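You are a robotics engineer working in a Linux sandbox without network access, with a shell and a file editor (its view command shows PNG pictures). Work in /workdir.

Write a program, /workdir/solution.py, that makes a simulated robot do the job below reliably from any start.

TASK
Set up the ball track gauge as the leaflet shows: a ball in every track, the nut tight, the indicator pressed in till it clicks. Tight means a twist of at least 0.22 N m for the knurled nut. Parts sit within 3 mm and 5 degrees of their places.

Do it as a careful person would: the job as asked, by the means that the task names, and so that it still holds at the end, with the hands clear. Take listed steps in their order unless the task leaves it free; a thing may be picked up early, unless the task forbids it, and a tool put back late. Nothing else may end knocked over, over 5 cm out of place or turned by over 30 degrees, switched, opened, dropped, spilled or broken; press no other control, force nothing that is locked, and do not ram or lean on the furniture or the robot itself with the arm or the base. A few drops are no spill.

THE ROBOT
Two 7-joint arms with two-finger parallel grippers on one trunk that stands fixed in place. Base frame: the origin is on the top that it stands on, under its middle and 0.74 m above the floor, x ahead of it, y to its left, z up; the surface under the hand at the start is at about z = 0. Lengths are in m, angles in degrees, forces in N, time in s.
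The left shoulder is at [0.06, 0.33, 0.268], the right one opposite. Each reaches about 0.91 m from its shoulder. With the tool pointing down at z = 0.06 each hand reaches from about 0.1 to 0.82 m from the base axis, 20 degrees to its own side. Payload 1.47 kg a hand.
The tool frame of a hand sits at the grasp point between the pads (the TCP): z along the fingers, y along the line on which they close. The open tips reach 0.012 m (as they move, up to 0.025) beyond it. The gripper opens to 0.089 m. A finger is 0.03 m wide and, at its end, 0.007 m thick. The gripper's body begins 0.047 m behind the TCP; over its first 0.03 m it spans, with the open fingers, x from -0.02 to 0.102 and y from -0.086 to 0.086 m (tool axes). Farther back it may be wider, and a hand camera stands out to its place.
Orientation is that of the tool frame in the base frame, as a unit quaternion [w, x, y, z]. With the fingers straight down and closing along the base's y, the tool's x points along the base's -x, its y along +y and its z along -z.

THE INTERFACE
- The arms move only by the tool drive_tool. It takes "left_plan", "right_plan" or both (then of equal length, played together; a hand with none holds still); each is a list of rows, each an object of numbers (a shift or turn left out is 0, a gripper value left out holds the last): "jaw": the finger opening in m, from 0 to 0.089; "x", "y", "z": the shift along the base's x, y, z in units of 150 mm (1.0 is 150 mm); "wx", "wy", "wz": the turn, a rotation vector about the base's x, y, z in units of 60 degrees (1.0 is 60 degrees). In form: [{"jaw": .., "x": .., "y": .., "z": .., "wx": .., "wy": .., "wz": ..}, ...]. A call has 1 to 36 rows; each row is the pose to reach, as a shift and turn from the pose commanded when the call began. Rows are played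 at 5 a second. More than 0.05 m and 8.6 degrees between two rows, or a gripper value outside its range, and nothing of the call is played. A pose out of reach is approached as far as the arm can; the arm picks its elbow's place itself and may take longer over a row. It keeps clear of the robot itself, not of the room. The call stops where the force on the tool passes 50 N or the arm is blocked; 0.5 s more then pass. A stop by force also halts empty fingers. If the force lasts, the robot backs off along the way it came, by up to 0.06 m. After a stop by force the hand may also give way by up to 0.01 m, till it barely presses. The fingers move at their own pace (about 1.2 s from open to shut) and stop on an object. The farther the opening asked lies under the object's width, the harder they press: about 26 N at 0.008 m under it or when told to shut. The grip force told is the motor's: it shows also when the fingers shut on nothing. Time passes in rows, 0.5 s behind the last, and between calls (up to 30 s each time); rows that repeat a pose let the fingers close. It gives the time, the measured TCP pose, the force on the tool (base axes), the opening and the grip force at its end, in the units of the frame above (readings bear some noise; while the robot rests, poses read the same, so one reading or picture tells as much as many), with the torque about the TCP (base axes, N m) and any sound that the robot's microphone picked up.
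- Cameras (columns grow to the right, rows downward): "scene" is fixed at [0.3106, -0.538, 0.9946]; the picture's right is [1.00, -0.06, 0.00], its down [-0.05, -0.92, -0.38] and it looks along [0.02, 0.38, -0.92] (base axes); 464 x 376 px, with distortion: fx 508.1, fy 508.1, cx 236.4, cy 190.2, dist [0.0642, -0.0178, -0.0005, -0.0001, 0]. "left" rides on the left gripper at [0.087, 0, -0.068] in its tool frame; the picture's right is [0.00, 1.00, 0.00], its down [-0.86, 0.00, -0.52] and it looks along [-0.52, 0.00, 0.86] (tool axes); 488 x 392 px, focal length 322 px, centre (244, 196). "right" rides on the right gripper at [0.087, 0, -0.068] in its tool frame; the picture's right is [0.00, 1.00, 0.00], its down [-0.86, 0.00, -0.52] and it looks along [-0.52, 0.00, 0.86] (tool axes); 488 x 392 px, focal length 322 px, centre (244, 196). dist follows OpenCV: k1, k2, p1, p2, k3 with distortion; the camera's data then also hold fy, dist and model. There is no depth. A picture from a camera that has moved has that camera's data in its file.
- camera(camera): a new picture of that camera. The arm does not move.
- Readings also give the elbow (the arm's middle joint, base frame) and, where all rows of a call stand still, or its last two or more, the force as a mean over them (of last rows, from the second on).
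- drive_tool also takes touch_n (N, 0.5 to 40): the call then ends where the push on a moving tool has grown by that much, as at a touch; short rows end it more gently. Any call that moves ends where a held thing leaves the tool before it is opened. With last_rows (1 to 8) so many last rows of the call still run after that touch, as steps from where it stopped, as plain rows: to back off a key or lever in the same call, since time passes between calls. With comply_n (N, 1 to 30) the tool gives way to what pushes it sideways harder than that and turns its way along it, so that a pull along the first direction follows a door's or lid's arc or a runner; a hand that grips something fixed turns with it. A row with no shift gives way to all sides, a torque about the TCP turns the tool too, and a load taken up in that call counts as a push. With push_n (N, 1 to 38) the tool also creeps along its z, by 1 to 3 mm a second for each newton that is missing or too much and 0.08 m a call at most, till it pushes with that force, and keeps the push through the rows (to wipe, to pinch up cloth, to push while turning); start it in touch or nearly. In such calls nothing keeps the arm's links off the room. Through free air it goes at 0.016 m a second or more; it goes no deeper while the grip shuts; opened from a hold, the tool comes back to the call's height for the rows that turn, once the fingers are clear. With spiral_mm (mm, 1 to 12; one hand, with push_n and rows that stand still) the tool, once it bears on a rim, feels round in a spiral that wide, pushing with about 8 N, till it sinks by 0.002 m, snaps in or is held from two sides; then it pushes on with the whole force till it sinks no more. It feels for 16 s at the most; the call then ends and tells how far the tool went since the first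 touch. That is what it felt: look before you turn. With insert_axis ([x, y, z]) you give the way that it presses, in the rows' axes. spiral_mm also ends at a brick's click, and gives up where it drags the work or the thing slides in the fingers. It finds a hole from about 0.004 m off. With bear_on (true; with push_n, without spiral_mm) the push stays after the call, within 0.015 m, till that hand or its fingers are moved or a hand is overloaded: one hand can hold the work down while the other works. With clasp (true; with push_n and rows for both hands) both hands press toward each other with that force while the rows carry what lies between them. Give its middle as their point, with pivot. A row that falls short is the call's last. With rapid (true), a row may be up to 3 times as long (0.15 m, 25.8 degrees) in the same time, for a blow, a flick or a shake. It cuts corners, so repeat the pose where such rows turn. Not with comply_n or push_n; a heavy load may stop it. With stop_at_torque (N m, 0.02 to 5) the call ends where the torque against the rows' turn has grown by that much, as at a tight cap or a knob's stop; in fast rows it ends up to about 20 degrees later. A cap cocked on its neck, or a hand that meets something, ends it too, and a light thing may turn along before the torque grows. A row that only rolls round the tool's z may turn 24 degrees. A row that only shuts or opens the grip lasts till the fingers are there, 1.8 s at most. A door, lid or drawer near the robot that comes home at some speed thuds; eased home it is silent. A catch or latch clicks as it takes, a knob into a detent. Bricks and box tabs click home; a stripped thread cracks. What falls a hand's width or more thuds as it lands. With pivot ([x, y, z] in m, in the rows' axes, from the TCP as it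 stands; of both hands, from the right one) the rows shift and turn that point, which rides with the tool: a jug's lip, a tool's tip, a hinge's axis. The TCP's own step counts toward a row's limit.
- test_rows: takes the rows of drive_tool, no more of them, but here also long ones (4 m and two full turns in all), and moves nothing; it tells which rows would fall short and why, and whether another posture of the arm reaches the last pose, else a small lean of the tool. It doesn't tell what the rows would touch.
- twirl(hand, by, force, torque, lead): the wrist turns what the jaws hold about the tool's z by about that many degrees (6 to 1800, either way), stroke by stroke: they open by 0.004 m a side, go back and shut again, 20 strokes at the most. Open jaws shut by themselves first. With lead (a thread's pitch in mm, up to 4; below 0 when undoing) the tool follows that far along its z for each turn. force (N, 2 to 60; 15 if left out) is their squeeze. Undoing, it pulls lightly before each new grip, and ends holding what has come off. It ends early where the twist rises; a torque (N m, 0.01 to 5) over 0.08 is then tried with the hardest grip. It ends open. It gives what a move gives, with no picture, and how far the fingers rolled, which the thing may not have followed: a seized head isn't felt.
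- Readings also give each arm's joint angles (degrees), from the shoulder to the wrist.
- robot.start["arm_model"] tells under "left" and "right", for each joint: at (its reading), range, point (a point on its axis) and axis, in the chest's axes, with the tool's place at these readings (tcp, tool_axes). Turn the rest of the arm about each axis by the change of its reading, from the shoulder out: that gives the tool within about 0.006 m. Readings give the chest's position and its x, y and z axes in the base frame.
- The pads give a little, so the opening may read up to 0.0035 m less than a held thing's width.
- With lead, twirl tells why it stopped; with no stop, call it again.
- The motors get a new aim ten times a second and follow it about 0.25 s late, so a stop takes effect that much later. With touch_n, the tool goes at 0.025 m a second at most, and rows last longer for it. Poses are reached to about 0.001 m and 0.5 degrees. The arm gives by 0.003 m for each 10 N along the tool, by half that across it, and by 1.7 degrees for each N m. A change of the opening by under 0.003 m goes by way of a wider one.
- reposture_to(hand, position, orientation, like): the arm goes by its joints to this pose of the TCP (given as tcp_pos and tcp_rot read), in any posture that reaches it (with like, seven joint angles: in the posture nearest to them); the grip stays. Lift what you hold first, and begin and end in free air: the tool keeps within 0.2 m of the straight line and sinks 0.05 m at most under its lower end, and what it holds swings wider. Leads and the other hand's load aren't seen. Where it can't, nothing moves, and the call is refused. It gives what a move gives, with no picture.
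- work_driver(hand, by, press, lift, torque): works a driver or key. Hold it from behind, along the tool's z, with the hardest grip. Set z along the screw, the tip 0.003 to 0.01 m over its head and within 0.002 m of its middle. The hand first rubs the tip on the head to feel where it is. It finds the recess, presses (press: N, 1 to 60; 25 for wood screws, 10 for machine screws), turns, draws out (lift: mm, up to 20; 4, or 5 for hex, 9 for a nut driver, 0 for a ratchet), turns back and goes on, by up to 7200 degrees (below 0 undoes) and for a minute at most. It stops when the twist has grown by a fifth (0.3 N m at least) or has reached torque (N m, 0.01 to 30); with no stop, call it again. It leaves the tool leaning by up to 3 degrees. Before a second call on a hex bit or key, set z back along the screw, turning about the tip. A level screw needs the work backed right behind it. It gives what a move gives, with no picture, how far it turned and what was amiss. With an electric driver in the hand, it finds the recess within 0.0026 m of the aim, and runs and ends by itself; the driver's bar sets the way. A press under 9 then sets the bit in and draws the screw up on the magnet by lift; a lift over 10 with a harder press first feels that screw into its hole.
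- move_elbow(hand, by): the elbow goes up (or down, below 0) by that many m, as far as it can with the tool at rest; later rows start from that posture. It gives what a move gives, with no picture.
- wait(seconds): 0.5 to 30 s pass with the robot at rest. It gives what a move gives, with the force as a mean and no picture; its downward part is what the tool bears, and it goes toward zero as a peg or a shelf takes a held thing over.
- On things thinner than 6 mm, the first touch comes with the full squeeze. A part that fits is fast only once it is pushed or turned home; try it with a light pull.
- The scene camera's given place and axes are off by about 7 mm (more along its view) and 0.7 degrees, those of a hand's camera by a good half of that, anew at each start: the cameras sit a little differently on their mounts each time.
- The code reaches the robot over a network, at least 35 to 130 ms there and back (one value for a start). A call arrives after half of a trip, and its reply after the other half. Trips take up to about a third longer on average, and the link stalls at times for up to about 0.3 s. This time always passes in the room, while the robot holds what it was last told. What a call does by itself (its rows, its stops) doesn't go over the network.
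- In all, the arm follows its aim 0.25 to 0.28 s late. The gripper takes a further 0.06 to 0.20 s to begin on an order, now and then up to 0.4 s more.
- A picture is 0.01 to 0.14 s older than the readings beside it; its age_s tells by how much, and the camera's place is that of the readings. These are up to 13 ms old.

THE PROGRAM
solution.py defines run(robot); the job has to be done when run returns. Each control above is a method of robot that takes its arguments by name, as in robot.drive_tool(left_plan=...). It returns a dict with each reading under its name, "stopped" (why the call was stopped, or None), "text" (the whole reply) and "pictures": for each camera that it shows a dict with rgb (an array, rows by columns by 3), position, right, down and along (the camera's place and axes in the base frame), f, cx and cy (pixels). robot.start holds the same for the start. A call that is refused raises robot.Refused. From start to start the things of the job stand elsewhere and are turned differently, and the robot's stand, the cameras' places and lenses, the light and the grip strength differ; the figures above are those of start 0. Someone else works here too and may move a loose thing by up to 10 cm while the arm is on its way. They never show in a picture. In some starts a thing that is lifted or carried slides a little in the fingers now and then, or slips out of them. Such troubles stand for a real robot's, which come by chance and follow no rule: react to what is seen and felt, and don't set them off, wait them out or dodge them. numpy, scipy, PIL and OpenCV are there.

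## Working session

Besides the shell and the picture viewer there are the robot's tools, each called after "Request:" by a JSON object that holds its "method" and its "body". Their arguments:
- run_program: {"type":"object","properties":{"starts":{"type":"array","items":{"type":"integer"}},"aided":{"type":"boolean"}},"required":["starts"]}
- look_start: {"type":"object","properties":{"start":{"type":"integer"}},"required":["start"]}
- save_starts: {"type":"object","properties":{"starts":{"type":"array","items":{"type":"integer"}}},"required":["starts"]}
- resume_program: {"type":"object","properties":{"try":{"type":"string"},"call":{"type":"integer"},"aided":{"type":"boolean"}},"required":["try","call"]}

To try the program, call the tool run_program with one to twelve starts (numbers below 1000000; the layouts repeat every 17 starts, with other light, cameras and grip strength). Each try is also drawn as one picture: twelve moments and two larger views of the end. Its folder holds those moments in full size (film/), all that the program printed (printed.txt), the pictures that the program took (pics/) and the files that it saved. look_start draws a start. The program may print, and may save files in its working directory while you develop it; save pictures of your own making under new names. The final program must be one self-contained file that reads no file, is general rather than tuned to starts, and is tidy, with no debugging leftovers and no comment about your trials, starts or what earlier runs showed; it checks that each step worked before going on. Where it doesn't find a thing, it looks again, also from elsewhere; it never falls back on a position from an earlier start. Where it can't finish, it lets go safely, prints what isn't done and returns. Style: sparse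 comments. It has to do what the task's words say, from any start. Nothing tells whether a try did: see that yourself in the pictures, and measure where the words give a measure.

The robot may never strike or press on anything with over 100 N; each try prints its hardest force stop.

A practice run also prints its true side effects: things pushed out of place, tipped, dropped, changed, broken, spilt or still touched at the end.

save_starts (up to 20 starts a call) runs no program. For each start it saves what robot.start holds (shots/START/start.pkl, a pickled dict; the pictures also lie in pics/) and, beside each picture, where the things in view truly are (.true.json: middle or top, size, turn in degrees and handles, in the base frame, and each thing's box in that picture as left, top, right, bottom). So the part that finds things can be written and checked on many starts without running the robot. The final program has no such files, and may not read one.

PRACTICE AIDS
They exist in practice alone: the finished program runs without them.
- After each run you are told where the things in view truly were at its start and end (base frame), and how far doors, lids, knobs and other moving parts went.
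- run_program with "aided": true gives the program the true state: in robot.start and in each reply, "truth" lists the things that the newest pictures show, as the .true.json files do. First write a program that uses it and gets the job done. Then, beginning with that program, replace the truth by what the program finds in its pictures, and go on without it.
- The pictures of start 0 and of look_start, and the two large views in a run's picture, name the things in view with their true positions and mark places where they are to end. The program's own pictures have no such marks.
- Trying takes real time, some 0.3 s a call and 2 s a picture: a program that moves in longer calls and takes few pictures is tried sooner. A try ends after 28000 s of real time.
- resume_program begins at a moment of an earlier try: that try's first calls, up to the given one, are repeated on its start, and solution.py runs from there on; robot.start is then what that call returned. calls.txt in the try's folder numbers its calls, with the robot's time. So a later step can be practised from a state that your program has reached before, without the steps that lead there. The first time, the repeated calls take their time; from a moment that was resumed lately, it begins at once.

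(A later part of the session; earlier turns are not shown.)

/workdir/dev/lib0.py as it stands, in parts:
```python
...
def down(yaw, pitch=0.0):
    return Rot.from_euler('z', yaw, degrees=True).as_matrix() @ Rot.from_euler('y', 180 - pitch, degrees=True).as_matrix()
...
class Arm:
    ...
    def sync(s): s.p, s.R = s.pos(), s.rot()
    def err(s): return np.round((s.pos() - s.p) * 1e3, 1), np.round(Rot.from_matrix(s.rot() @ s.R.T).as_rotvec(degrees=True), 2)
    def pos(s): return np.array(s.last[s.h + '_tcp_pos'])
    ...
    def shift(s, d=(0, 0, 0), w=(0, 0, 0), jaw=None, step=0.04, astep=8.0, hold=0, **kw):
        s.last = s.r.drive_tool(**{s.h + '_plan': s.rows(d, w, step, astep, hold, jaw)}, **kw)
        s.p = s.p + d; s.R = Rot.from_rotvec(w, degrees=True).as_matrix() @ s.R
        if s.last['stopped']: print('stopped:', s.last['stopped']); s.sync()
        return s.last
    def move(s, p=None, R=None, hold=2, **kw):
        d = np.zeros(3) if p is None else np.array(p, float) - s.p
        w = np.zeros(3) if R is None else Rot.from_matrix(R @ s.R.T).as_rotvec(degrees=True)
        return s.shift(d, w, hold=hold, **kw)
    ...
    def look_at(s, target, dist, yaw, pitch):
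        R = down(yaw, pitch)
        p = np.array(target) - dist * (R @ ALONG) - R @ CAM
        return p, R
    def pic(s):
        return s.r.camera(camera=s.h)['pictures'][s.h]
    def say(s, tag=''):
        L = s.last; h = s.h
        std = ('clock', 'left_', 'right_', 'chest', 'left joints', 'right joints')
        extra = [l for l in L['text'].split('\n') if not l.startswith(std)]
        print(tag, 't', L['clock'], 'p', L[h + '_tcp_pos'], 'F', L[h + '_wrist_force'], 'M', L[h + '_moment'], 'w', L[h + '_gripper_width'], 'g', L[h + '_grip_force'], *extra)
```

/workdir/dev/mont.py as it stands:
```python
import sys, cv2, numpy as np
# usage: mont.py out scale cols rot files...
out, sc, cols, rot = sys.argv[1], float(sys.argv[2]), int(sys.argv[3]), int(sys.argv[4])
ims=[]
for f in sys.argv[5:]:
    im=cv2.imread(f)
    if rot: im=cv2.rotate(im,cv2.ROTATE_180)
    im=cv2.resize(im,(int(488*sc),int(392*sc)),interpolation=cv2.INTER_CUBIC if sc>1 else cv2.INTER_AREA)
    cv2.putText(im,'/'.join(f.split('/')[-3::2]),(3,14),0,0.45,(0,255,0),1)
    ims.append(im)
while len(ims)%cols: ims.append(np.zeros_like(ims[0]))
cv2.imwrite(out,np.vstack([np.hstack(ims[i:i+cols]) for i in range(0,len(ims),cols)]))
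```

View /workdir/view/a.png

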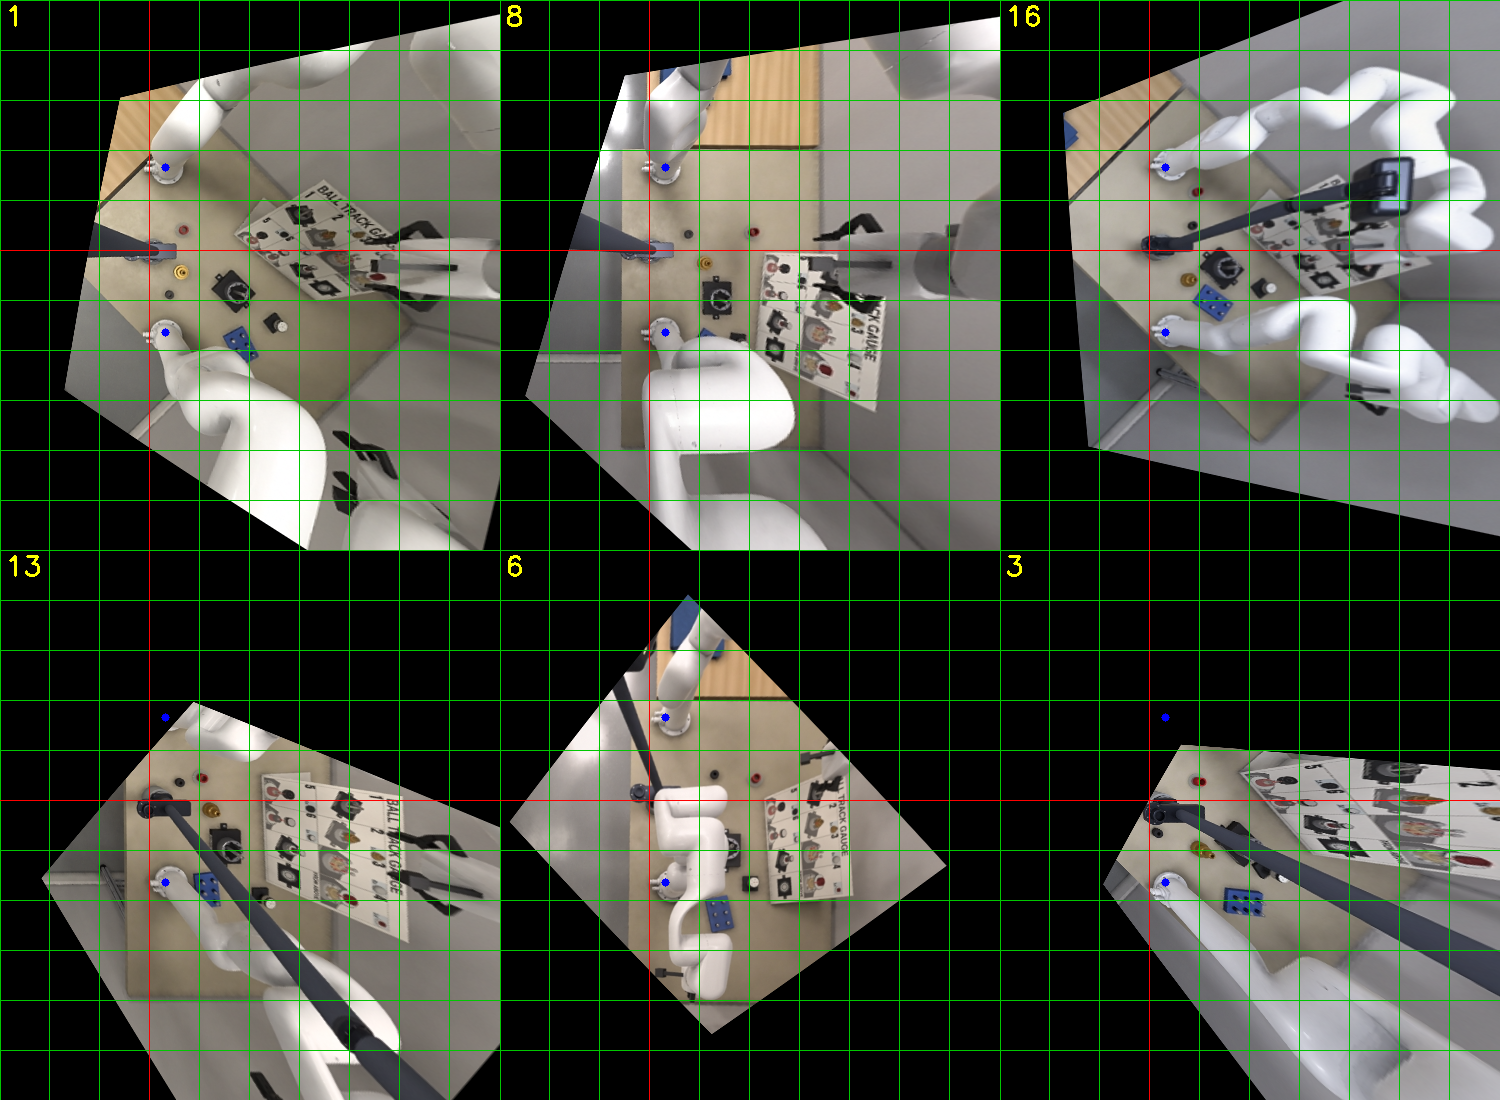

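```bash
cd /workdir; cat > dev/e4.py <<'EOF'
def run(robot):
    L = Arm(robot, 'left'); Rr = Arm(robot, 'right')
    L.move(L.p + [0, 0, 0.1]); L.move([0.28, 0.11, 0.72], down(0)); print(L.last['left_joint angles'], L.last['left_elbow'])
    B = np.array([0.06, -0.33, 0])
    def pose(r, head, rel, tilt, z):
        h = np.radians(head); e = np.array([np.cos(h), np.sin(h), 0]); t = np.array([-e[1], e[0], 0])
        R = Rot.from_rotvec(t * tilt, degrees=True).as_matrix() @ down(head + rel)
        return B + r * e + [0, 0, z], R
    def J(): print(Rr.last['right_joint angles'], Rr.last['right_elbow'], *Rr.err())
    p, R = pose(0.33, -10, 90, 0, 0.3); Rr.move(p, R); J()
    p, R = pose(0.3, -10, 180, 0, 0.2); Rr.move(p, R); J()
    Rr.last = robot.move_elbow(hand='right', by=0.2); J(); Rr.say()
    for rel in (180, 110, 250):
        p, R = pose(0.28, -10, rel, 0, 0.2); Rr.move(p, R); J()
        for r in (0.21, 0.18, 0.16, 0.135, 0.115):
            for tilt in (0, 10, 20):
                rows = []
                for z in (0.12, 0.046):
                    p, R = pose(r, -10, rel, tilt, z)
                    d = (p - Rr.p) / 0.15; w = Rot.from_matrix(R @ Rr.R.T).as_rotvec(degrees=True) / 60
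                    rows.append(dict(zip(('x', 'y', 'z', 'wx', 'wy', 'wz'), map(float, [*d, *w]))))
                t = robot.test_rows(right_plan=rows)['text']
                print(rel, r, tilt, t.replace('right hand would fall short', ''))
                if t.startswith('every'): break
    p, R = pose(0.3, 30, 150, 0, 0.25); Rr.move(p, R); J()
    for P in ([0.077, -0.04], [0.01, -0.112], [0.095, 0.064], [0.159, 0.219], [0.072, -0.169], [0.148, -0.192]):
      for yaw in (120, 180, 240):
        rows = []
        for q in ([0.2, P[1], 0.15], [*P, 0.15], [*P, 0.027]):
            d = (q - Rr.p) / 0.15; w = Rot.from_matrix(down(yaw) @ Rr.R.T).as_rotvec(degrees=True) / 60
            rows.append(dict(zip(('x', 'y', 'z', 'wx', 'wy', 'wz'), map(float, [*d, *w]))))
        print(P, yaw, robot.test_rows(right_plan=rows)['text'].replace('right hand would fall short', ''))
EOF
cat dev/lib0.py dev/e4.py > solution.py
```

```text
(no output)
```

Request:
{"method": "run_program", "body": {"starts": [13]}}

```text
start 13: the program ran to its end; ended at 26 s after 56 calls; force stops 0; side effects: none; picture: runs/006_start13/film.png
truly, at the start (base frame, m): gauge cone middle [0.215, -0.045, 0.023], turned 168.0 degrees; steel ball middle [0.174, -0.321, 0.025], turned -174.0 degrees; steel ball middle [0.178, -0.362, 0.025], turned -174.0 degrees; steel ball middle [0.183, -0.404, 0.025], turned -174.0 degrees; steel ball middle [0.216, -0.316, 0.025], turned -174.0 degrees; steel ball middle [0.22, -0.358, 0.025], turned -174.0 degrees; steel ball middle [0.225, -0.4, 0.025], turned -174.0 degrees; ball cover middle [0.181, 0.081, 0.011], turned 154.0 degrees; knurled nut middle [0.095, 0.064, 0.008], turned 149.0 degrees; round indicator middle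 [0.408, -0.384, 0.031], turned -90.0 degrees; leaflet middle [0.52, -0.115, 0.133], turned -88.0 degrees
truly, at the end (base frame, m): gauge cone middle [0.215, -0.045, 0.023], turned 168.0 degrees; steel ball middle [0.174, -0.321, 0.025], turned -174.0 degrees; steel ball middle [0.178, -0.362, 0.025], turned -174.0 degrees; steel ball middle [0.183, -0.404, 0.025], turned -174.0 degrees; steel ball middle [0.216, -0.316, 0.025], turned -174.0 degrees; steel ball middle [0.22, -0.358, 0.025], turned -174.0 degrees; steel ball middle [0.225, -0.4, 0.025], turned -174.0 degrees; ball cover middle [0.181, 0.081, 0.011], turned 154.0 degrees; knurled nut middle [0.095, 0.064, 0.008], turned 149.0 degrees; round indicator middle [0.408, -0.384, 0.031], turned -90.0 degrees; leaflet middle [0.52, -0.115, 0.133], turned -88.0 degrees; ball stand middle [0.199, -0.36, 0.01], turned -84.0 degrees; indicator stand middle [0.408, -0.384, 0.013], turned -90.0 degrees
rees; no clear posture reaches the last pose from here)
250 0.115 20 : row 1, 2 (row 1: the arm would meet the robot's body; short by 0.015 m and 2.0 degrees; no clear posture reaches the last pose from here)
[-10.7, -42.4, 32.4, 143.3, 21.7, 75.5, 8.9] [-0.0938, -0.2743, 0.5139] [-0.3 -0.1  0.9] [-0.23 -0.   -0.23]
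[0.077, -0.04] 120 every row is in reach
[0.077, -0.04] 180 every row is in reach
[0.077, -0.04] 240 : row 3 (row 3: the arm would meet the robot's body; short by 0.079 m and 0.0 degrees; no clear posture reaches the last pose from here)
[0.01, -0.112] 120 every row is in reach
[0.01, -0.112] 180 : row 3 (row 3: the arm would meet the robot's body; short by 0.026 m and 0.0 degrees; no clear posture reaches the last pose from here; it does with the tool turned by [15.0, 0.0, 0.0] degrees about the base axes)
[0.01, -0.112] 240 every row is in reach
[0.095, 0.064] 120 : row 3 (row 3: the arm would meet the robot's body; short by 0.01 m and 0.0 degrees; no clear posture reaches the last pose from here; it does with the tool turned by [-13.0, -7.0, 0.0] degrees about the base axes)
[0.095, 0.064] 180 every row is in reach
[0.095, 0.064] 240 every row is in reach
[0.159, 0.219] 120 every row is in reach
[0.159, 0.219] 180 every row is in reach
[0.159, 0.219] 240 : row 3 (row 3: the arm would meet the robot's body; short by 0.006 m and 0.0 degrees; no clear posture reaches the last pose from here; it does with the tool turned by [8.0, 13.0, 0.0] degrees about the base axes)
[0.072, -0.169] 120 : row 3 (row 3: joint 4, 7 at its end (1 is at the shoulder); short by 0.076 m and 0.0 degrees; another posture of the arm reaches the last pose)
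[0.072, -0.169] 180 : row 3 (row 3: joint 2, 4 at its end (1 is at the shoulder); short by 0.039 m and 0.0 degrees; another posture of the arm reaches the last pose)
[0.072, -0.169] 240 : row 3 (row 3: joint 2, 4 at its end (1 is at the shoulder); short by 0.037 m and 0.0 degrees; another posture of the arm reaches the last pose)
[0.148, -0.192] 120 : row 3 (row 3: joint 2, 4 at its end (1 is at the shoulder); short by 0.03 m and 0.0 degrees; another posture of the arm reaches the last pose)
[0.148, -0.192] 180 : row 3 (row 3: joint 2, 4 at its end (1 is at the shoulder); short by 0.032 m and 0.0 degrees; another posture of the arm reaches the last pose)
[0.148, -0.192] 240 : row 3 (row 3: joint 2, 4 at its end (1 is at the shoulder); short by 0.031 m and 0.0 degrees; another posture of the arm reaches the last pose)
```

```bash
cd /workdir; d=$(ls -d runs/* | tail -1); head -45 $d/printed.txt | cut -c1-230
```

```text
[42.6, 18.7, 5.9, 26.2, -2.7, 134.9, -133.7] [0.162, 0.2282, 0.5277]
[-47.3, -34.0, 28.7, 131.4, 15.7, 79.7, 74.3] [-0.0077, -0.2204, 0.538] [ 0.9 -0.1  1.7] [-0.16  0.01 -0.14]
[-24.9, -33.5, 13.7, 151.0, 8.5, 62.0, -7.3] [-0.0437, -0.268, 0.5432] [0.5 0.1 0.1] [-0.  -0.  -0.1]
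[-24.9, -33.5, 13.7, 151.0, 8.5, 62.0, -7.3] [-0.0437, -0.268, 0.5432] [0.6 0.1 0.2] [-0.   -0.   -0.21]
 t 10.5 p [0.356, -0.382, 0.2002] F [0.8, -0.4, -0.4] M [0.01, 0.03, 0.02] w 0.089 g 0.0 right hand out of reach, approached as far as the arm can: row 1
[-24.1, -38.4, 12.8, 154.2, 8.8, 63.8, -7.8] [-0.0649, -0.2597, 0.5286] [-0.2  0.2  0. ] [-0.   -0.   -0.21]
180 0.21 0 every row is in reach
180 0.18 0 every row is in reach
180 0.16 0 : row 2 (row 2: joint 2, 4 at its end (1 is at the shoulder); short by 0.021 m and 0.0 degrees; another posture of the arm reaches the last pose)
180 0.16 10 every row is in reach
180 0.135 0 : row 2 (row 2: joint 2, 4 at its end (1 is at the shoulder); short by 0.058 m and 0.0 degrees; another posture of the arm reaches the last pose)
180 0.135 10 every row is in reach
180 0.115 0 : row 1, 2 (row 1: the arm would meet the robot's body; short by 0.029 m and 0.0 degrees; no clear posture reaches the last pose from here; it does with the tool turned by [-9.0, 12.0, 0.0] degrees about the base axes)
180 0.115 10 : row 2 (row 2: joint 2, 4 at its end (1 is at the shoulder); short by 0.008 m and 0.0 degrees; another posture of the arm reaches the last pose)
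180 0.115 20 every row is in reach
[-40.9, -42.1, 27.5, 153.5, 19.8, 66.4, 51.9] [-0.0452, -0.2041, 0.5152] [ 0.3 -0.3  0.2] [-0.   -0.    0.14]
110 0.21 0 every row is in reach
110 0.18 0 every row is in reach
110 0.16 0 : row 2 (row 2: joint 2, 4 at its end (1 is at the shoulder); short by 0.02 m and 0.0 degrees; another posture of the arm reaches the last pose)
110 0.16 10 every row is in reach
110 0.135 0 : row 1, 2 (row 1: the arm would meet the robot's body; short by 0.015 m and 0.0 degrees; no clear posture reaches the last pose from here)
110 0.135 10 : row 2 (row 2: the arm would meet the robot's body; short by 0.062 m and 0.0 degrees; no clear posture reaches the last pose from here; it does with the tool turned by [-5.0, 30.0, 2.0] degrees about the base axes)
110 0.135 20 : row 2 (row 2: the arm would meet the robot's body; short by 0.039 m and 0.0 degrees; no clear posture reaches the last pose from here; it does with the tool turned by [-2.0, 15.0, 2.0] degrees about the base axes)
110 0.115 0 : row 1, 2 (row 1: the arm would meet the robot's body; short by 0.036 m and 0.0 degrees; no clear posture reaches the last pose from here)
110 0.115 10 : row 1, 2 (row 1: the arm would meet the robot's body; short by 0.022 m and 1.0 degrees; no clear posture reaches the last pose from here)
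110 0.115 20 : row 1, 2 (row 1: the arm would meet the robot's body; short by 0.015 m and 2.0 degrees; no clear posture reaches the last pose from here)
[-8.6, -37.5, -1.2, 154.2, -0.9, 63.3, -69.1] [-0.0774, -0.3081, 0.5313] [-0.2  0.   1. ] [-0.06  0.1  -0.1 ]
250 0.21 0 every row is in reach
250 0.18 0 every row is in reach
250 0.16 0 : row 2 (row 2: joint 2, 4 at its end (1 is at the shoulder); short by 0.02 m and 0.0 degrees; another posture of the arm reaches the last pose)
250 0.16 10 every row is in reach
250 0.135 0 : row 1, 2 (row 1: the arm would meet the robot's body; short by 0.018 m and 0.0 degrees; no clear posture reaches the last pose from here)
250 0.135 10 : row 2 (row 2: joint 4 at its end (1 is at the shoulder); short by 0.048 m and 0.0 degrees; no clear posture reaches the last pose from here; it does with the tool turned by [15.0, 26.0, -2.0] degrees about the base 
250 0.135 20 : row 2 (row 2: the arm would meet the robot's body; short by 0.039 m and 0.0 degrees; no clear posture reaches the last pose from here; it does with the tool turned by [7.0, 13.0, -2.0] degrees about the base axes)
250 0.115 0 : row 1, 2 (row 1: the arm would meet the robot's body; short by 0.036 m and 0.0 degrees; no clear posture reaches the last pose from here)
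250 0.115 10 : row 1, 2 (row 1: the arm would meet the robot's body; short by 0.022 m and 1.0 degrees; no clear posture reaches the last pose from here)
250 0.115 20 : row 1, 2 (row 1: the arm would meet the robot's body; short by 0.015 m and 2.0 degrees; no clear posture reaches the last pose from here)
[-10.7, -42.4, 32.4, 143.3, 21.7, 75.5, 8.9] [-0.0938, -0.2743, 0.5139] [-0.3 -0.1  0.9] [-0.23 -0.   -0.23]
[0.077, -0.04] 120 every row is in reach
[0.077, -0.04] 180 every row is in reach
[0.077, -0.04] 240 : row 3 (row 3: the arm would meet the robot's body; short by 0.079 m and 0.0 degrees; no clear posture reaches the last pose from here)
[0.01, -0.112] 120 every row is in reach
[0.01, -0.112] 180 : row 3 (row 3: the arm would meet the robot's body; short by 0.026 m and 0.0 degrees; no clear posture reaches the last pose from here; it does with the tool turned by [15.0, 0.0, 0.0] degrees about the base ax
[0.01, -0.112] 240 every row is in reach
[0.095, 0.064] 120 : row 3 (row 3: the arm would meet the robot's body; short by 0.01 m and 0.0 degrees; no clear posture reaches the last pose from here; it does with the tool turned by [-13.0, -7.0, 0.0] degrees about the base a
```

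```bash
cd /workdir; cat >> dev/lib0.py <<'EOF'

def precise(A, p, R, tol=0.0005, n=5):
    p = np.array(p, float)
    A.move(p, R)
    for _ in range(n):
        e = p - A.pos()
        if np.linalg.norm(e[:2]) < tol and abs(e[2]) < 0.0008: break
        A.shift(e * 0.7)
    return np.round((A.pos() - p) * 1e3, 1)
EOF
cat > dev/e5.py <<'EOF'
def run(robot):
    L = Arm(robot, 'left'); A = Arm(robot, 'right')
    L.move(L.p + [0, 0, 0.1]); L.move([0.28, 0.11, 0.72], down(0))
    G = np.array([0.3233, -0.1543, 0]); Z = np.array([0, 0, 1.0])
    A.move([0.33, -0.25, 0.3], down(130))
    def pick(xy, z, yaw, opening):
        R = down(yaw)
        A.move([*xy, 0.15], R, jaw=opening); A.pic()
        precise(A, [*xy, z + 0.03], R); print('grasp err', precise(A, [*xy, z], R)); A.pic()
        A.shift(jaw=0.0); A.say('shut'); A.pic()
        A.move([*xy, 0.16], step=0.02, hold=3); A.say('lifted'); A.pic()
    pick((0.2127, -0.0233), 0.057, 150, 0.05)
    print(precise(A, G + Z * 0.152, down(150))); A.pic()
    A.shift(hold=2, push_n=10, spiral_mm=4); A.sync(); A.say('spiral'); A.pic()
    A.shift(hold=4, push_n=10); A.sync(); A.say('push')
    A.shift(jaw=0.04); A.say('open'); A.move(G + Z * 0.15); A.pic()
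    balls = [(0.373, -0.365), (0.411, -0.383), (0.449, -0.401), (0.39, -0.327), (0.428, -0.345), (0.466, -0.362)]
    for b, a in zip(balls, (69, 111, 189, 231, 309, 351)):
        a = a - 45; yaw = 100 + (a - 100) % 180
        pick(np.array(b) + [-0.0002, -0.0012], 0.0463, 160, 0.03)
        T = G + 0.028 * np.array([np.cos(np.radians(a)), np.sin(np.radians(a)), 0])
        A.move(T + Z * 0.125, down(yaw)); precise(A, T + Z * 0.085, down(yaw)); print(precise(A, T + Z * 0.0745, down(yaw))); A.say('low'); A.pic()
        A.shift(jaw=0.02); A.say('open'); A.move(T + Z * 0.15); A.pic()
EOF
cat dev/lib0.py dev/e5.py > solution.py
```

```text
(no output)
```

Request:
{"method": "run_program", "body": {"starts": [0]}}

```text
start 0: the program ran to its end; ended at 229 s after 208 calls; force stops 0; side effects: none; picture: runs/007_start0/film.png
truly, at the start (base frame, m): gauge cone middle [0.213, -0.023, 0.023], turned -111.0 degrees; steel ball middle [0.373, -0.365, 0.025], turned -115.0 degrees; steel ball middle [0.411, -0.383, 0.025], turned -115.0 degrees; steel ball middle [0.449, -0.401, 0.025], turned -115.0 degrees; steel ball middle [0.39, -0.327, 0.025], turned -115.0 degrees; steel ball middle [0.428, -0.345, 0.025], turned -115.0 degrees; steel ball middle [0.466, -0.362, 0.025], turned -115.0 degrees; ball cover middle [0.221, 0.121, 0.011], turned -133.0 degrees; knurled nut middle [0.077, -0.04, 0.008], turned -146.0 degrees; round indicator middle [0.452, -0.18, 0.031], turned -50.0 degrees; leaflet middle [0.534, 0.002, 0.133], turned -50.0 degrees; indicator stand middle [0.452, -0.18, 0.013], turned -50.0 degrees; ball stand middle [0.419, -0.364, 0.01], turned -25.0 degrees
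truly, at the end (base frame, m): gauge cone middle [0.273, 0.011, 0.023], turned -107.0 degrees; steel ball middle [0.343, -0.172, 0.025], turned -43.0 degrees; steel ball middle [0.334, -0.143, 0.025], turned -128.0 degrees; steel ball middle [0.303, -0.149, 0.025], turned -154.0 degrees; steel ball middle [0.311, -0.165, 0.025], turned 57.0 degrees; steel ball middle [0.315, -0.18, 0.025], turned -106.0 degrees; steel ball middle [0.328, -0.174, 0.025], turned -148.0 degrees; ball cover middle [0.221, 0.121, 0.011], turned -133.0 degrees; knurled nut middle [0.077, -0.04, 0.008], turned -146.0 degrees; round indicator middle [0.452, -0.18, 0.031], turned -50.0 degrees; indicator stand middle [0.452, -0.18, 0.013], turned -50.0 degrees; ball stand middle [0.419, -0.364, 0.01], turned -25.0 degrees; leaflet middle [0.534, 0.002, 0.133], turned -50.0 degrees
 0.01] w 0.0136 g 25.9
lifted t 69.4 p [0.3718, -0.3669, 0.1546] F [0.6, 0.1, 0.3] M [0.0, 0.02, 0.03] w 0.0136 g 25.3
[0.4 0.  0.1]
low t 79.3 p [0.3493, -0.1429, 0.0746] F [0.5, -0.3, -0.7] M [0.01, 0.02, 0.02] w 0.0136 g 26.0
open t 80.7 p [0.3493, -0.143, 0.0745] F [-0.3, -0.6, 0.1] M [0.01, -0.03, 0.0] w 0.0204 g 0.1
grasp err [ 0.1  0.2 -0.1]
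shut t 94.7 p [0.4109, -0.384, 0.0461] F [-0.9, 0.0, -0.2] M [0.01, -0.04, -0.01] w 0.0139 g 25.7
lifted t 97.3 p [0.4082, -0.3853, 0.1563] F [-0.4, -0.3, 0.6] M [0.0, 0.02, -0.01] w 0.0139 g 26.2
[ 0.1  0.4 -0.4]
low t 109.0 p [0.3348, -0.1283, 0.0741] F [-0.3, 0.2, -0.2] M [0.05, 0.01, 0.03] w 0.0139 g 26.0
open t 110.2 p [0.335, -0.1283, 0.0742] F [-0.1, 1.2, 0.1] M [0.02, 0.02, -0.02] w 0.0202 g 0.0
grasp err [ 0.3 -0.5  0.7]
shut t 126.9 p [0.4493, -0.4025, 0.0471] F [0.4, 0.5, -0.4] M [0.01, 0.01, 0.01] w 0.0139 g 26.3
lifted t 129.5 p [0.4492, -0.4038, 0.1554] F [-0.2, -0.3, -0.3] M [0.03, 0.01, 0.03] w 0.0139 g 25.9
[-0.1 -0.2  0.2]
low t 138.9 p [0.3005, -0.138, 0.0747] F [0.5, -0.8, 0.4] M [0.03, 0.0, -0.03] w 0.0139 g 26.2
open t 140.1 p [0.3006, -0.1379, 0.075] F [-0.3, 0.2, -0.4] M [-0.01, -0.01, 0.03] w 0.0205 g 0.0
grasp err [-0.1 -0.2 -0.1]
shut t 155.0 p [0.3894, -0.3296, 0.0462] F [-0.4, -0.3, 0.2] M [0.01, -0.04, 0.01] w 0.0141 g 25.8
lifted t 157.6 p [0.3884, -0.3299, 0.1581] F [-0.1, -0.6, -0.3] M [0.0, 0.03, 0.02] w 0.0141 g 26.2
[-0.1 -0.5 -0.1]
low t 168.9 p [0.2954, -0.1577, 0.0744] F [0.2, 0.5, -0.5] M [-0.02, 0.0, -0.02] w 0.0141 g 25.9
open t 170.3 p [0.2953, -0.1576, 0.0743] F [0.2, 0.7, 0.4] M [-0.01, -0.02, -0.05] w 0.0204 g 0.0
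grasp err [ 0.1 -0.1  0.2]
shut t 184.4 p [0.428, -0.3462, 0.0474] F [-0.3, 1.2, 0.1] M [0.01, 0.0, -0.01] w 0.0138 g 26.1
lifted t 187.0 p [0.4264, -0.3476, 0.1567] F [0.2, -0.1, 0.6] M [-0.04, 0.03, 0.01] w 0.0138 g 26.1
[ 0.2  0.3 -0.1]
low t 197.5 p [0.3206, -0.1818, 0.0744] F [1.0, 0.3, -0.6] M [-0.02, 0.02, -0.01] w 0.0138 g 25.6
open t 198.8 p [0.3207, -0.1817, 0.0744] F [1.0, 0.8, -0.1] M [-0.03, 0.03, -0.01] w 0.0196 g 0.2
grasp err [ 0.5 -0.  -0.7]
shut t 212.2 p [0.4662, -0.3632, 0.0457] F [0.5, 0.6, 1.4] M [0.0, 0.04, 0.02] w 0.014 g 25.9
lifted t 214.7 p [0.4673, -0.365, 0.1576] F [-0.1, -0.4, 0.6] M [-0.01, -0.04, 0.02] w 0.014 g 26.3
[-0.1  0.5 -0.6]
low t 226.3 p [0.3397, -0.1765, 0.0739] F [-0.2, -0.7, -0.1] M [-0.01, 0.0, 0.01] w 0.014 g 25.9
open t 227.7 p [0.3388, -0.1764, 0.0735] F [0.6, -0.3, -0.1] M [-0.02, 0.0, -0.01] w 0.0204 g 0.0
```

```bash
cd /workdir; d=$(ls -d runs/* | tail -1); head -14 $d/printed.txt | cut -c1-400; f=($(ls $d/pics/*right.png)); echo ${#f[@]}; python3 dev/mont.py view/a.png 0.9 4 1 ${f[@]:1:13} ${f[@]:18:1} ${f[@]: -2:2}; tail -2 $d/calls.txt
```

```text
grasp err [ 0.6 -0.6  0.5]
shut t 20.0 p [0.2133, -0.0239, 0.0574] F [-1.1, 0.3, 0.6] M [-0.01, 0.01, 0.0] w 0.0001 g 21.2
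lifted t 22.6 p [0.2133, -0.0246, 0.1596] F [0.8, 0.1, 0.4] M [0.02, 0.03, 0.01] w 0.0001 g 21.0
[-0.5 -0.2  1.4]
spiral t 48.7 p [0.3264, -0.1513, 0.1122] F [-4.1, 1.1, 9.6] M [0.01, 0.14, -0.02] w 0.0001 g 21.5 the right tool went since the first touch: [0.0033, 0.0026, 0.0]
push t 50.5 p [0.3264, -0.1512, 0.1122] F [-5.1, 1.3, 11.8] M [0.0, 0.12, 0.01] w 0.0001 g 21.1
open t 53.0 p [0.3261, -0.1515, 0.1123] F [-0.3, -0.3, -0.2] M [-0.04, -0.02, -0.01] w 0.04 g 0.1
grasp err [0.9 0.5 0.3]
shut t 66.8 p [0.3736, -0.3656, 0.0465] F [0.4, -0.8, 0.1] M [-0.01, 0.02, 0.01] w 0.0136 g 25.9
lifted t 69.4 p [0.3718, -0.3669, 0.1546] F [0.6, 0.1, 0.3] M [0.0, 0.02, 0.03] w 0.0136 g 25.3
[0.4 0.  0.1]
low t 79.3 p [0.3493, -0.1429, 0.0746] F [0.5, -0.3, -0.7] M [0.01, 0.02, 0.02] w 0.0136 g 26.0
open t 80.7 p [0.3493, -0.143, 0.0745] F [-0.3, -0.6, 0.1] M [0.01, -0.03, 0.0] w 0.0204 g 0.1
grasp err [ 0.1  0.2 -0.1]
44
207 229.1 s drive_tool
208 229.2 s camera
```

View /workdir/view/a.png

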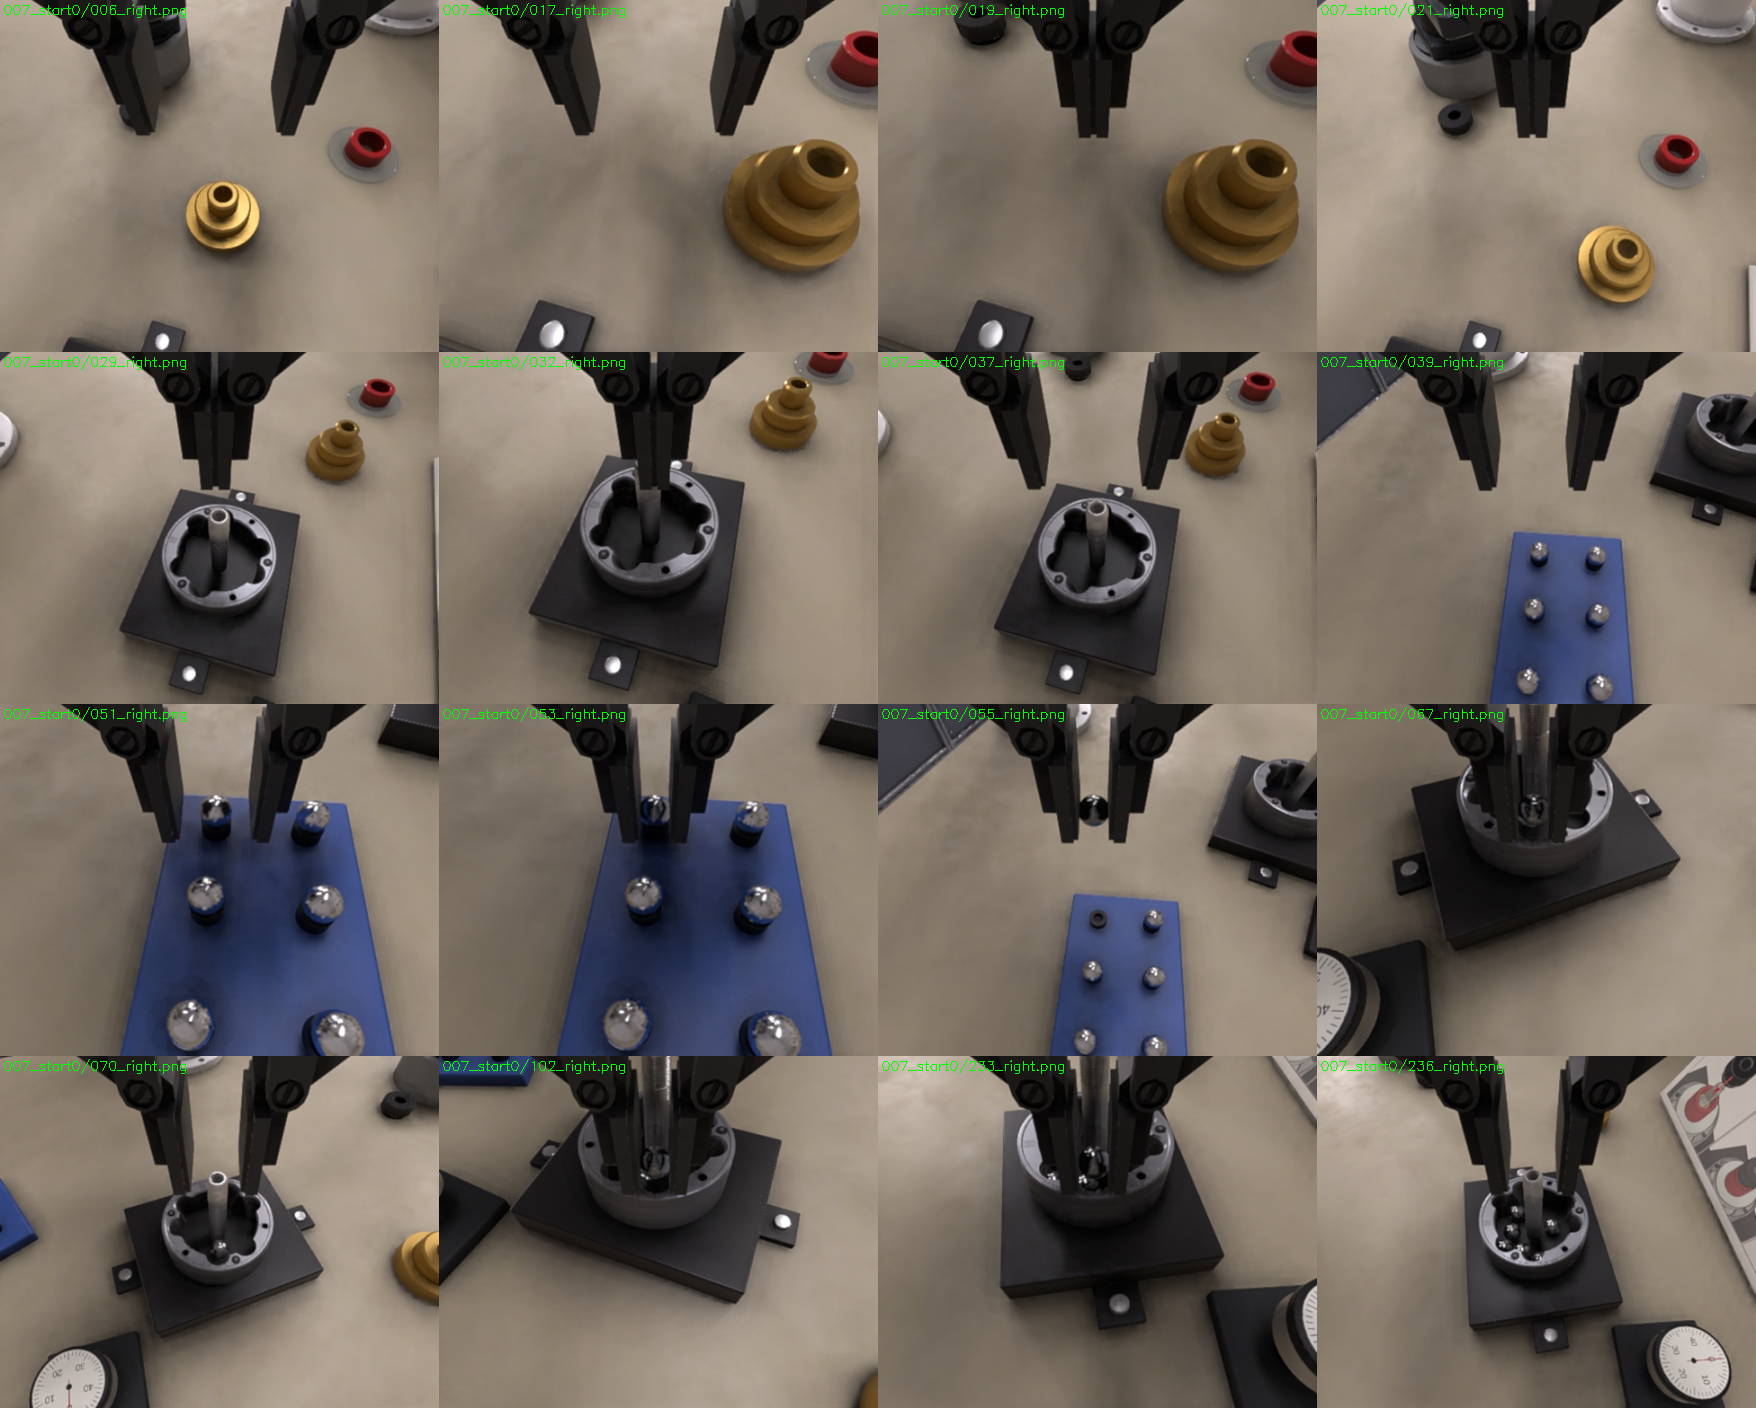

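```bash
cd /workdir; cat > dev/e5.py <<'EOF'
def run(robot):
    L = Arm(robot, 'left'); A = Arm(robot, 'right')
    L.move(L.p + [0, 0, 0.1]); L.move([0.28, 0.11, 0.72], down(0))
    G = np.array([0.3233, -0.1543, 0]); Z = np.array([0, 0, 1.0])
    A.move([0.33, -0.25, 0.3], down(130))
    def see(name, xy):
        r = robot.camera(camera='right'); T = r['truth']; T = T['things'] if isinstance(T, dict) else T
        c = [np.array(t['centre'][:2]) + [-0.0002, -0.0008] for t in T if t['name'] == name]
        return min(c, key=lambda c: np.linalg.norm(c - xy)) if c else xy
    def pick(name, xy, z, yaw, opening):
        R = down(yaw); xy = np.array(xy)
        for k in range(3):
            A.move([*xy, 0.15], R, jaw=opening)
            A.move([*xy, z + 0.03], R); precise(A, [*xy, z], R, 0.0008)
            q = see(name, xy)
            if np.linalg.norm(q - xy) < 0.003: break
            print('moved', name, xy, q); A.move([*xy, 0.15]); xy = q
        A.shift(jaw=0.0); A.say('shut')
        A.move([*xy, 0.16], step=0.02, hold=3); A.say('lifted'); A.pic()
    pick('gauge cone', (0.2127, -0.0233), 0.057, 150, 0.05)
    print(precise(A, G + Z * 0.152, down(150))); A.pic()
    A.shift(hold=2, push_n=10, spiral_mm=4); A.sync(); A.say('spiral'); A.pic()
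    A.shift(hold=4, push_n=10); A.sync(); A.say('push')
    A.shift(jaw=0.04); A.say('open'); A.move(G + Z * 0.15); A.pic()
    balls = [(0.373, -0.365), (0.411, -0.383), (0.449, -0.401), (0.39, -0.327), (0.428, -0.345), (0.466, -0.362)]
    for b, a in zip(balls, (69, 111, 189, 231, 309, 351)):
        a = a - 45; yaw = 100 + (a - 100) % 180
        pick('steel ball', np.array(b) + [-0.0002, -0.0012], 0.0463, 160, 0.03)
        T = G + 0.028 * np.array([np.cos(np.radians(a)), np.sin(np.radians(a)), 0])
        A.move(T + Z * 0.125, down(yaw)); precise(A, T + Z * 0.085, down(yaw), 0.001); print(precise(A, T + Z * 0.0745, down(yaw), 0.0008)); A.say('low')
        A.shift(jaw=0.02); A.say('open'); A.move(T + Z * 0.15); A.pic()
    p, R = A.look_at(G + Z * 0.044, 0.22, 150, -31); A.move(p, R); A.pic()
    p, R = A.look_at(G + Z * 0.044, 0.22, 150, -15); A.move(p, R); A.pic()
    A.move(G + Z * 0.16, down(180))
    pick('ball cover', (0.2213, 0.1197), 0.030, 180, 0.06)
    print(precise(A, G + Z * 0.125, down(180))); A.pic()
    A.shift(hold=2, push_n=10, spiral_mm=4); A.sync(); A.say('spiral'); A.pic()
    A.shift(jaw=0.05); A.say('open'); A.move(G + Z * 0.16); A.pic()
    pick('knurled nut', (0.076, -0.0405), 0.0295, 150, 0.055)
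    print(precise(A, G + Z * 0.122, down(150))); A.pic()
    A.shift(hold=2, push_n=8, spiral_mm=3); A.sync(); A.say('spiral'); A.pic()
EOF
cat dev/lib0.py dev/e5.py > solution.py
```

```text
(no output)
```

Request:
{"method": "run_program", "body": {"starts": [0], "aided": true}}

```text
start 0: the program ran to its end; ended at 237 s after 186 calls; force stops 0; side effects: bg nut is still touched; picture: runs/008_start0/film.png
truly, at the start (base frame, m): gauge cone middle [0.213, -0.023, 0.023], turned -111.0 degrees; steel ball middle [0.373, -0.365, 0.025], turned -115.0 degrees; steel ball middle [0.411, -0.383, 0.025], turned -115.0 degrees; steel ball middle [0.449, -0.401, 0.025], turned -115.0 degrees; steel ball middle [0.39, -0.327, 0.025], turned -115.0 degrees; steel ball middle [0.428, -0.345, 0.025], turned -115.0 degrees; steel ball middle [0.466, -0.362, 0.025], turned -115.0 degrees; ball cover middle [0.221, 0.121, 0.011], turned -133.0 degrees; knurled nut middle [0.077, -0.04, 0.008], turned -146.0 degrees; round indicator middle [0.452, -0.18, 0.031], turned -50.0 degrees; leaflet middle [0.534, 0.002, 0.133], turned -50.0 degrees; indicator stand middle [0.452, -0.18, 0.013], turned -50.0 degrees; ball stand middle [0.419, -0.364, 0.01], turned -25.0 degrees
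truly, at the end (base frame, m): gauge cone middle [0.324, -0.153, 0.041], turned -105.0 degrees; steel ball middle [0.349, -0.143, 0.04], turned -52.0 degrees; steel ball middle [0.334, -0.127, 0.04], turned -25.0 degrees; steel ball middle [0.295, -0.157, 0.04], turned -74.0 degrees; steel ball middle [0.319, -0.181, 0.04], turned 1.0 degrees; steel ball middle [0.34, -0.176, 0.04], turned -156.0 degrees; ball cover middle [0.324, -0.154, 0.058], turned -134.0 degrees; knurled nut middle [0.323, -0.153, 0.081], turned -143.0 degrees; round indicator middle [0.452, -0.18, 0.031], turned -50.0 degrees; indicator stand middle [0.452, -0.18, 0.013], turned -50.0 degrees; ball stand middle [0.419, -0.364, 0.01], turned -25.0 degrees; leaflet middle [0.534, 0.002, 0.133], turned -50.0 degrees
 118.7 p [0.3915, -0.3277, 0.1587] F [-0.4, 0.1, 0.0] M [0.02, -0.04, -0.02] w 0.0139 g 25.9
[0.3 0.  0.4]
low t 127.5 p [0.2958, -0.1572, 0.0749] F [-0.3, 0.1, -0.3] M [0.01, 0.02, -0.03] w 0.0139 g 26.1
open t 128.8 p [0.2958, -0.1572, 0.0748] F [-0.4, 0.1, 0.4] M [-0.01, -0.01, 0.01] w 0.0199 g 0.0
shut t 137.7 p [0.4273, -0.3466, 0.0458] F [-0.2, -1.2, -0.3] M [0.01, 0.0, 0.04] w 0.0144 g 26.5
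lifted t 140.1 p [0.4263, -0.3439, 0.1597] F [-0.1, -0.5, -0.6] M [0.02, 0.03, -0.01] w 0.0144 g 25.8
[ 0.   0.4 -0.2]
low t 150.8 p [0.3204, -0.1817, 0.0743] F [0.1, -0.1, -1.1] M [-0.01, -0.01, -0.01] w 0.0144 g 25.8
open t 151.8 p [0.3205, -0.1817, 0.0743] F [0.5, 0.3, 0.2] M [-0.01, 0.01, 0.0] w 0.0203 g 0.1
shut t 164.2 p [0.4652, -0.3634, 0.0464] F [-0.4, 0.7, -0.9] M [0.0, -0.02, 0.0] w 0.014 g 25.6
lifted t 166.6 p [0.465, -0.364, 0.1583] F [-0.6, 0.1, -0.1] M [0.0, 0.03, 0.01] w 0.014 g 25.4
[-0.3  0.3  0.2]
low t 176.6 p [0.3395, -0.1767, 0.0747] F [0.9, -0.7, 0.4] M [0.01, 0.03, -0.01] w 0.014 g 26.1
open t 177.6 p [0.3395, -0.1766, 0.0747] F [-0.5, 0.3, -0.2] M [-0.04, -0.04, 0.02] w 0.0205 g 0.1
shut t 196.4 p [0.2202, 0.1194, 0.0304] F [-0.6, -0.1, 0.7] M [0.01, 0.01, -0.02] w 0.0333 g 26.0
lifted t 199.1 p [0.2177, 0.1193, 0.1583] F [0.7, -0.4, 0.0] M [-0.01, 0.01, 0.02] w 0.0333 g 25.5
[ 0.2  0.1 -0.1]
stopped: stopped in row 3 (right hand): it sank and bears again, or is held from two sides; the commanded pose is now the measured one
spiral t 208.3 p [0.3225, -0.154, 0.078] F [-0.2, 0.3, -0.6] M [-0.01, 0.01, 0.0] w 0.0333 g 26.0 the right tool went since the first touch: [-0.0011, -0.0007, -0.0134] stopped in row 3 (right hand): it sank and bears again, or is held from two sides; the commanded pose is now the measured one
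open t 209.6 p [0.3225, -0.1538, 0.0779] F [-0.6, 0.0, 0.0] M [-0.02, -0.01, 0.0] w 0.0495 g 0.1
shut t 219.1 p [0.0759, -0.0403, 0.0297] F [0.2, 1.1, 0.6] M [0.03, -0.02, 0.02] w 0.0333 g 26.5
lifted t 221.8 p [0.0764, -0.0392, 0.16] F [-0.4, 0.7, 0.3] M [-0.02, 0.03, 0.01] w 0.0333 g 26.0
[-0.2 -0.5  0.1]
stopped: stopped in row 3 (right hand): it sank and bears again, or is held from two sides; the commanded pose is now the measured one
spiral t 236.5 p [0.3229, -0.1531, 0.1021] F [0.0, 0.4, 1.0] M [-0.06, -0.04, 0.01] w 0.0324 g 25.7 the right tool went since the first touch: [-0.0002, 0.0, -0.0009] stopped in row 3 (right hand): it sank and bears again, or is held from two sides; the commanded pose is now the measured one
```

```bash
cd /workdir; d=$(ls -d runs/* | tail -1); head -9 $d/printed.txt | cut -c1-400; f=($(ls $d/pics/*right.png)); echo ${#f[@]}; python3 dev/mont.py view/a.png 0.9 4 1 ${f[@]:3:4} ${f[@]: -12:12}; tail -2 $d/calls.txt
```

```text
shut t 15.8 p [0.2128, -0.0229, 0.0573] F [0.5, -0.1, -0.1] M [0.0, 0.04, 0.01] w 0.0215 g 26.4
lifted t 18.3 p [0.2116, -0.0242, 0.16] F [0.9, 0.3, -3.9] M [-0.02, 0.01, 0.01] w 0.0215 g 26.0
[0.2 0.2 0. ]
stopped: stopped in row 3 (right hand): it sank and bears again, or is held from two sides; the commanded pose is now the measured one
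spiral t 31.9 p [0.3223, -0.153, 0.075] F [0.2, 0.3, -2.1] M [0.06, -0.01, -0.05] w 0.0215 g 26.1 the right tool went since the first touch: [-0.0011, 0.0004, -0.0002] stopped in row 3 (right hand): it sank and bears again, or is held from two sides; the commanded pose is now the measured one
push t 33.6 p [0.3231, -0.1526, 0.075] F [-1.9, -1.2, 2.9] M [-0.02, 0.05, 0.03] w 0.0215 g 26.0
open t 35.3 p [0.3229, -0.1527, 0.075] F [-0.1, 0.3, -1.4] M [0.02, 0.01, 0.02] w 0.0399 g 0.1
shut t 46.7 p [0.3731, -0.3661, 0.0463] F [0.2, 0.0, -0.3] M [-0.02, -0.01, -0.01] w 0.0139 g 25.6
lifted t 49.1 p [0.3731, -0.3671, 0.1574] F [-0.5, 0.4, -0.3] M [-0.01, -0.03, 0.0] w 0.0139 g 26.1
35
185 236.5 s drive_tool
186 236.7 s camera
```

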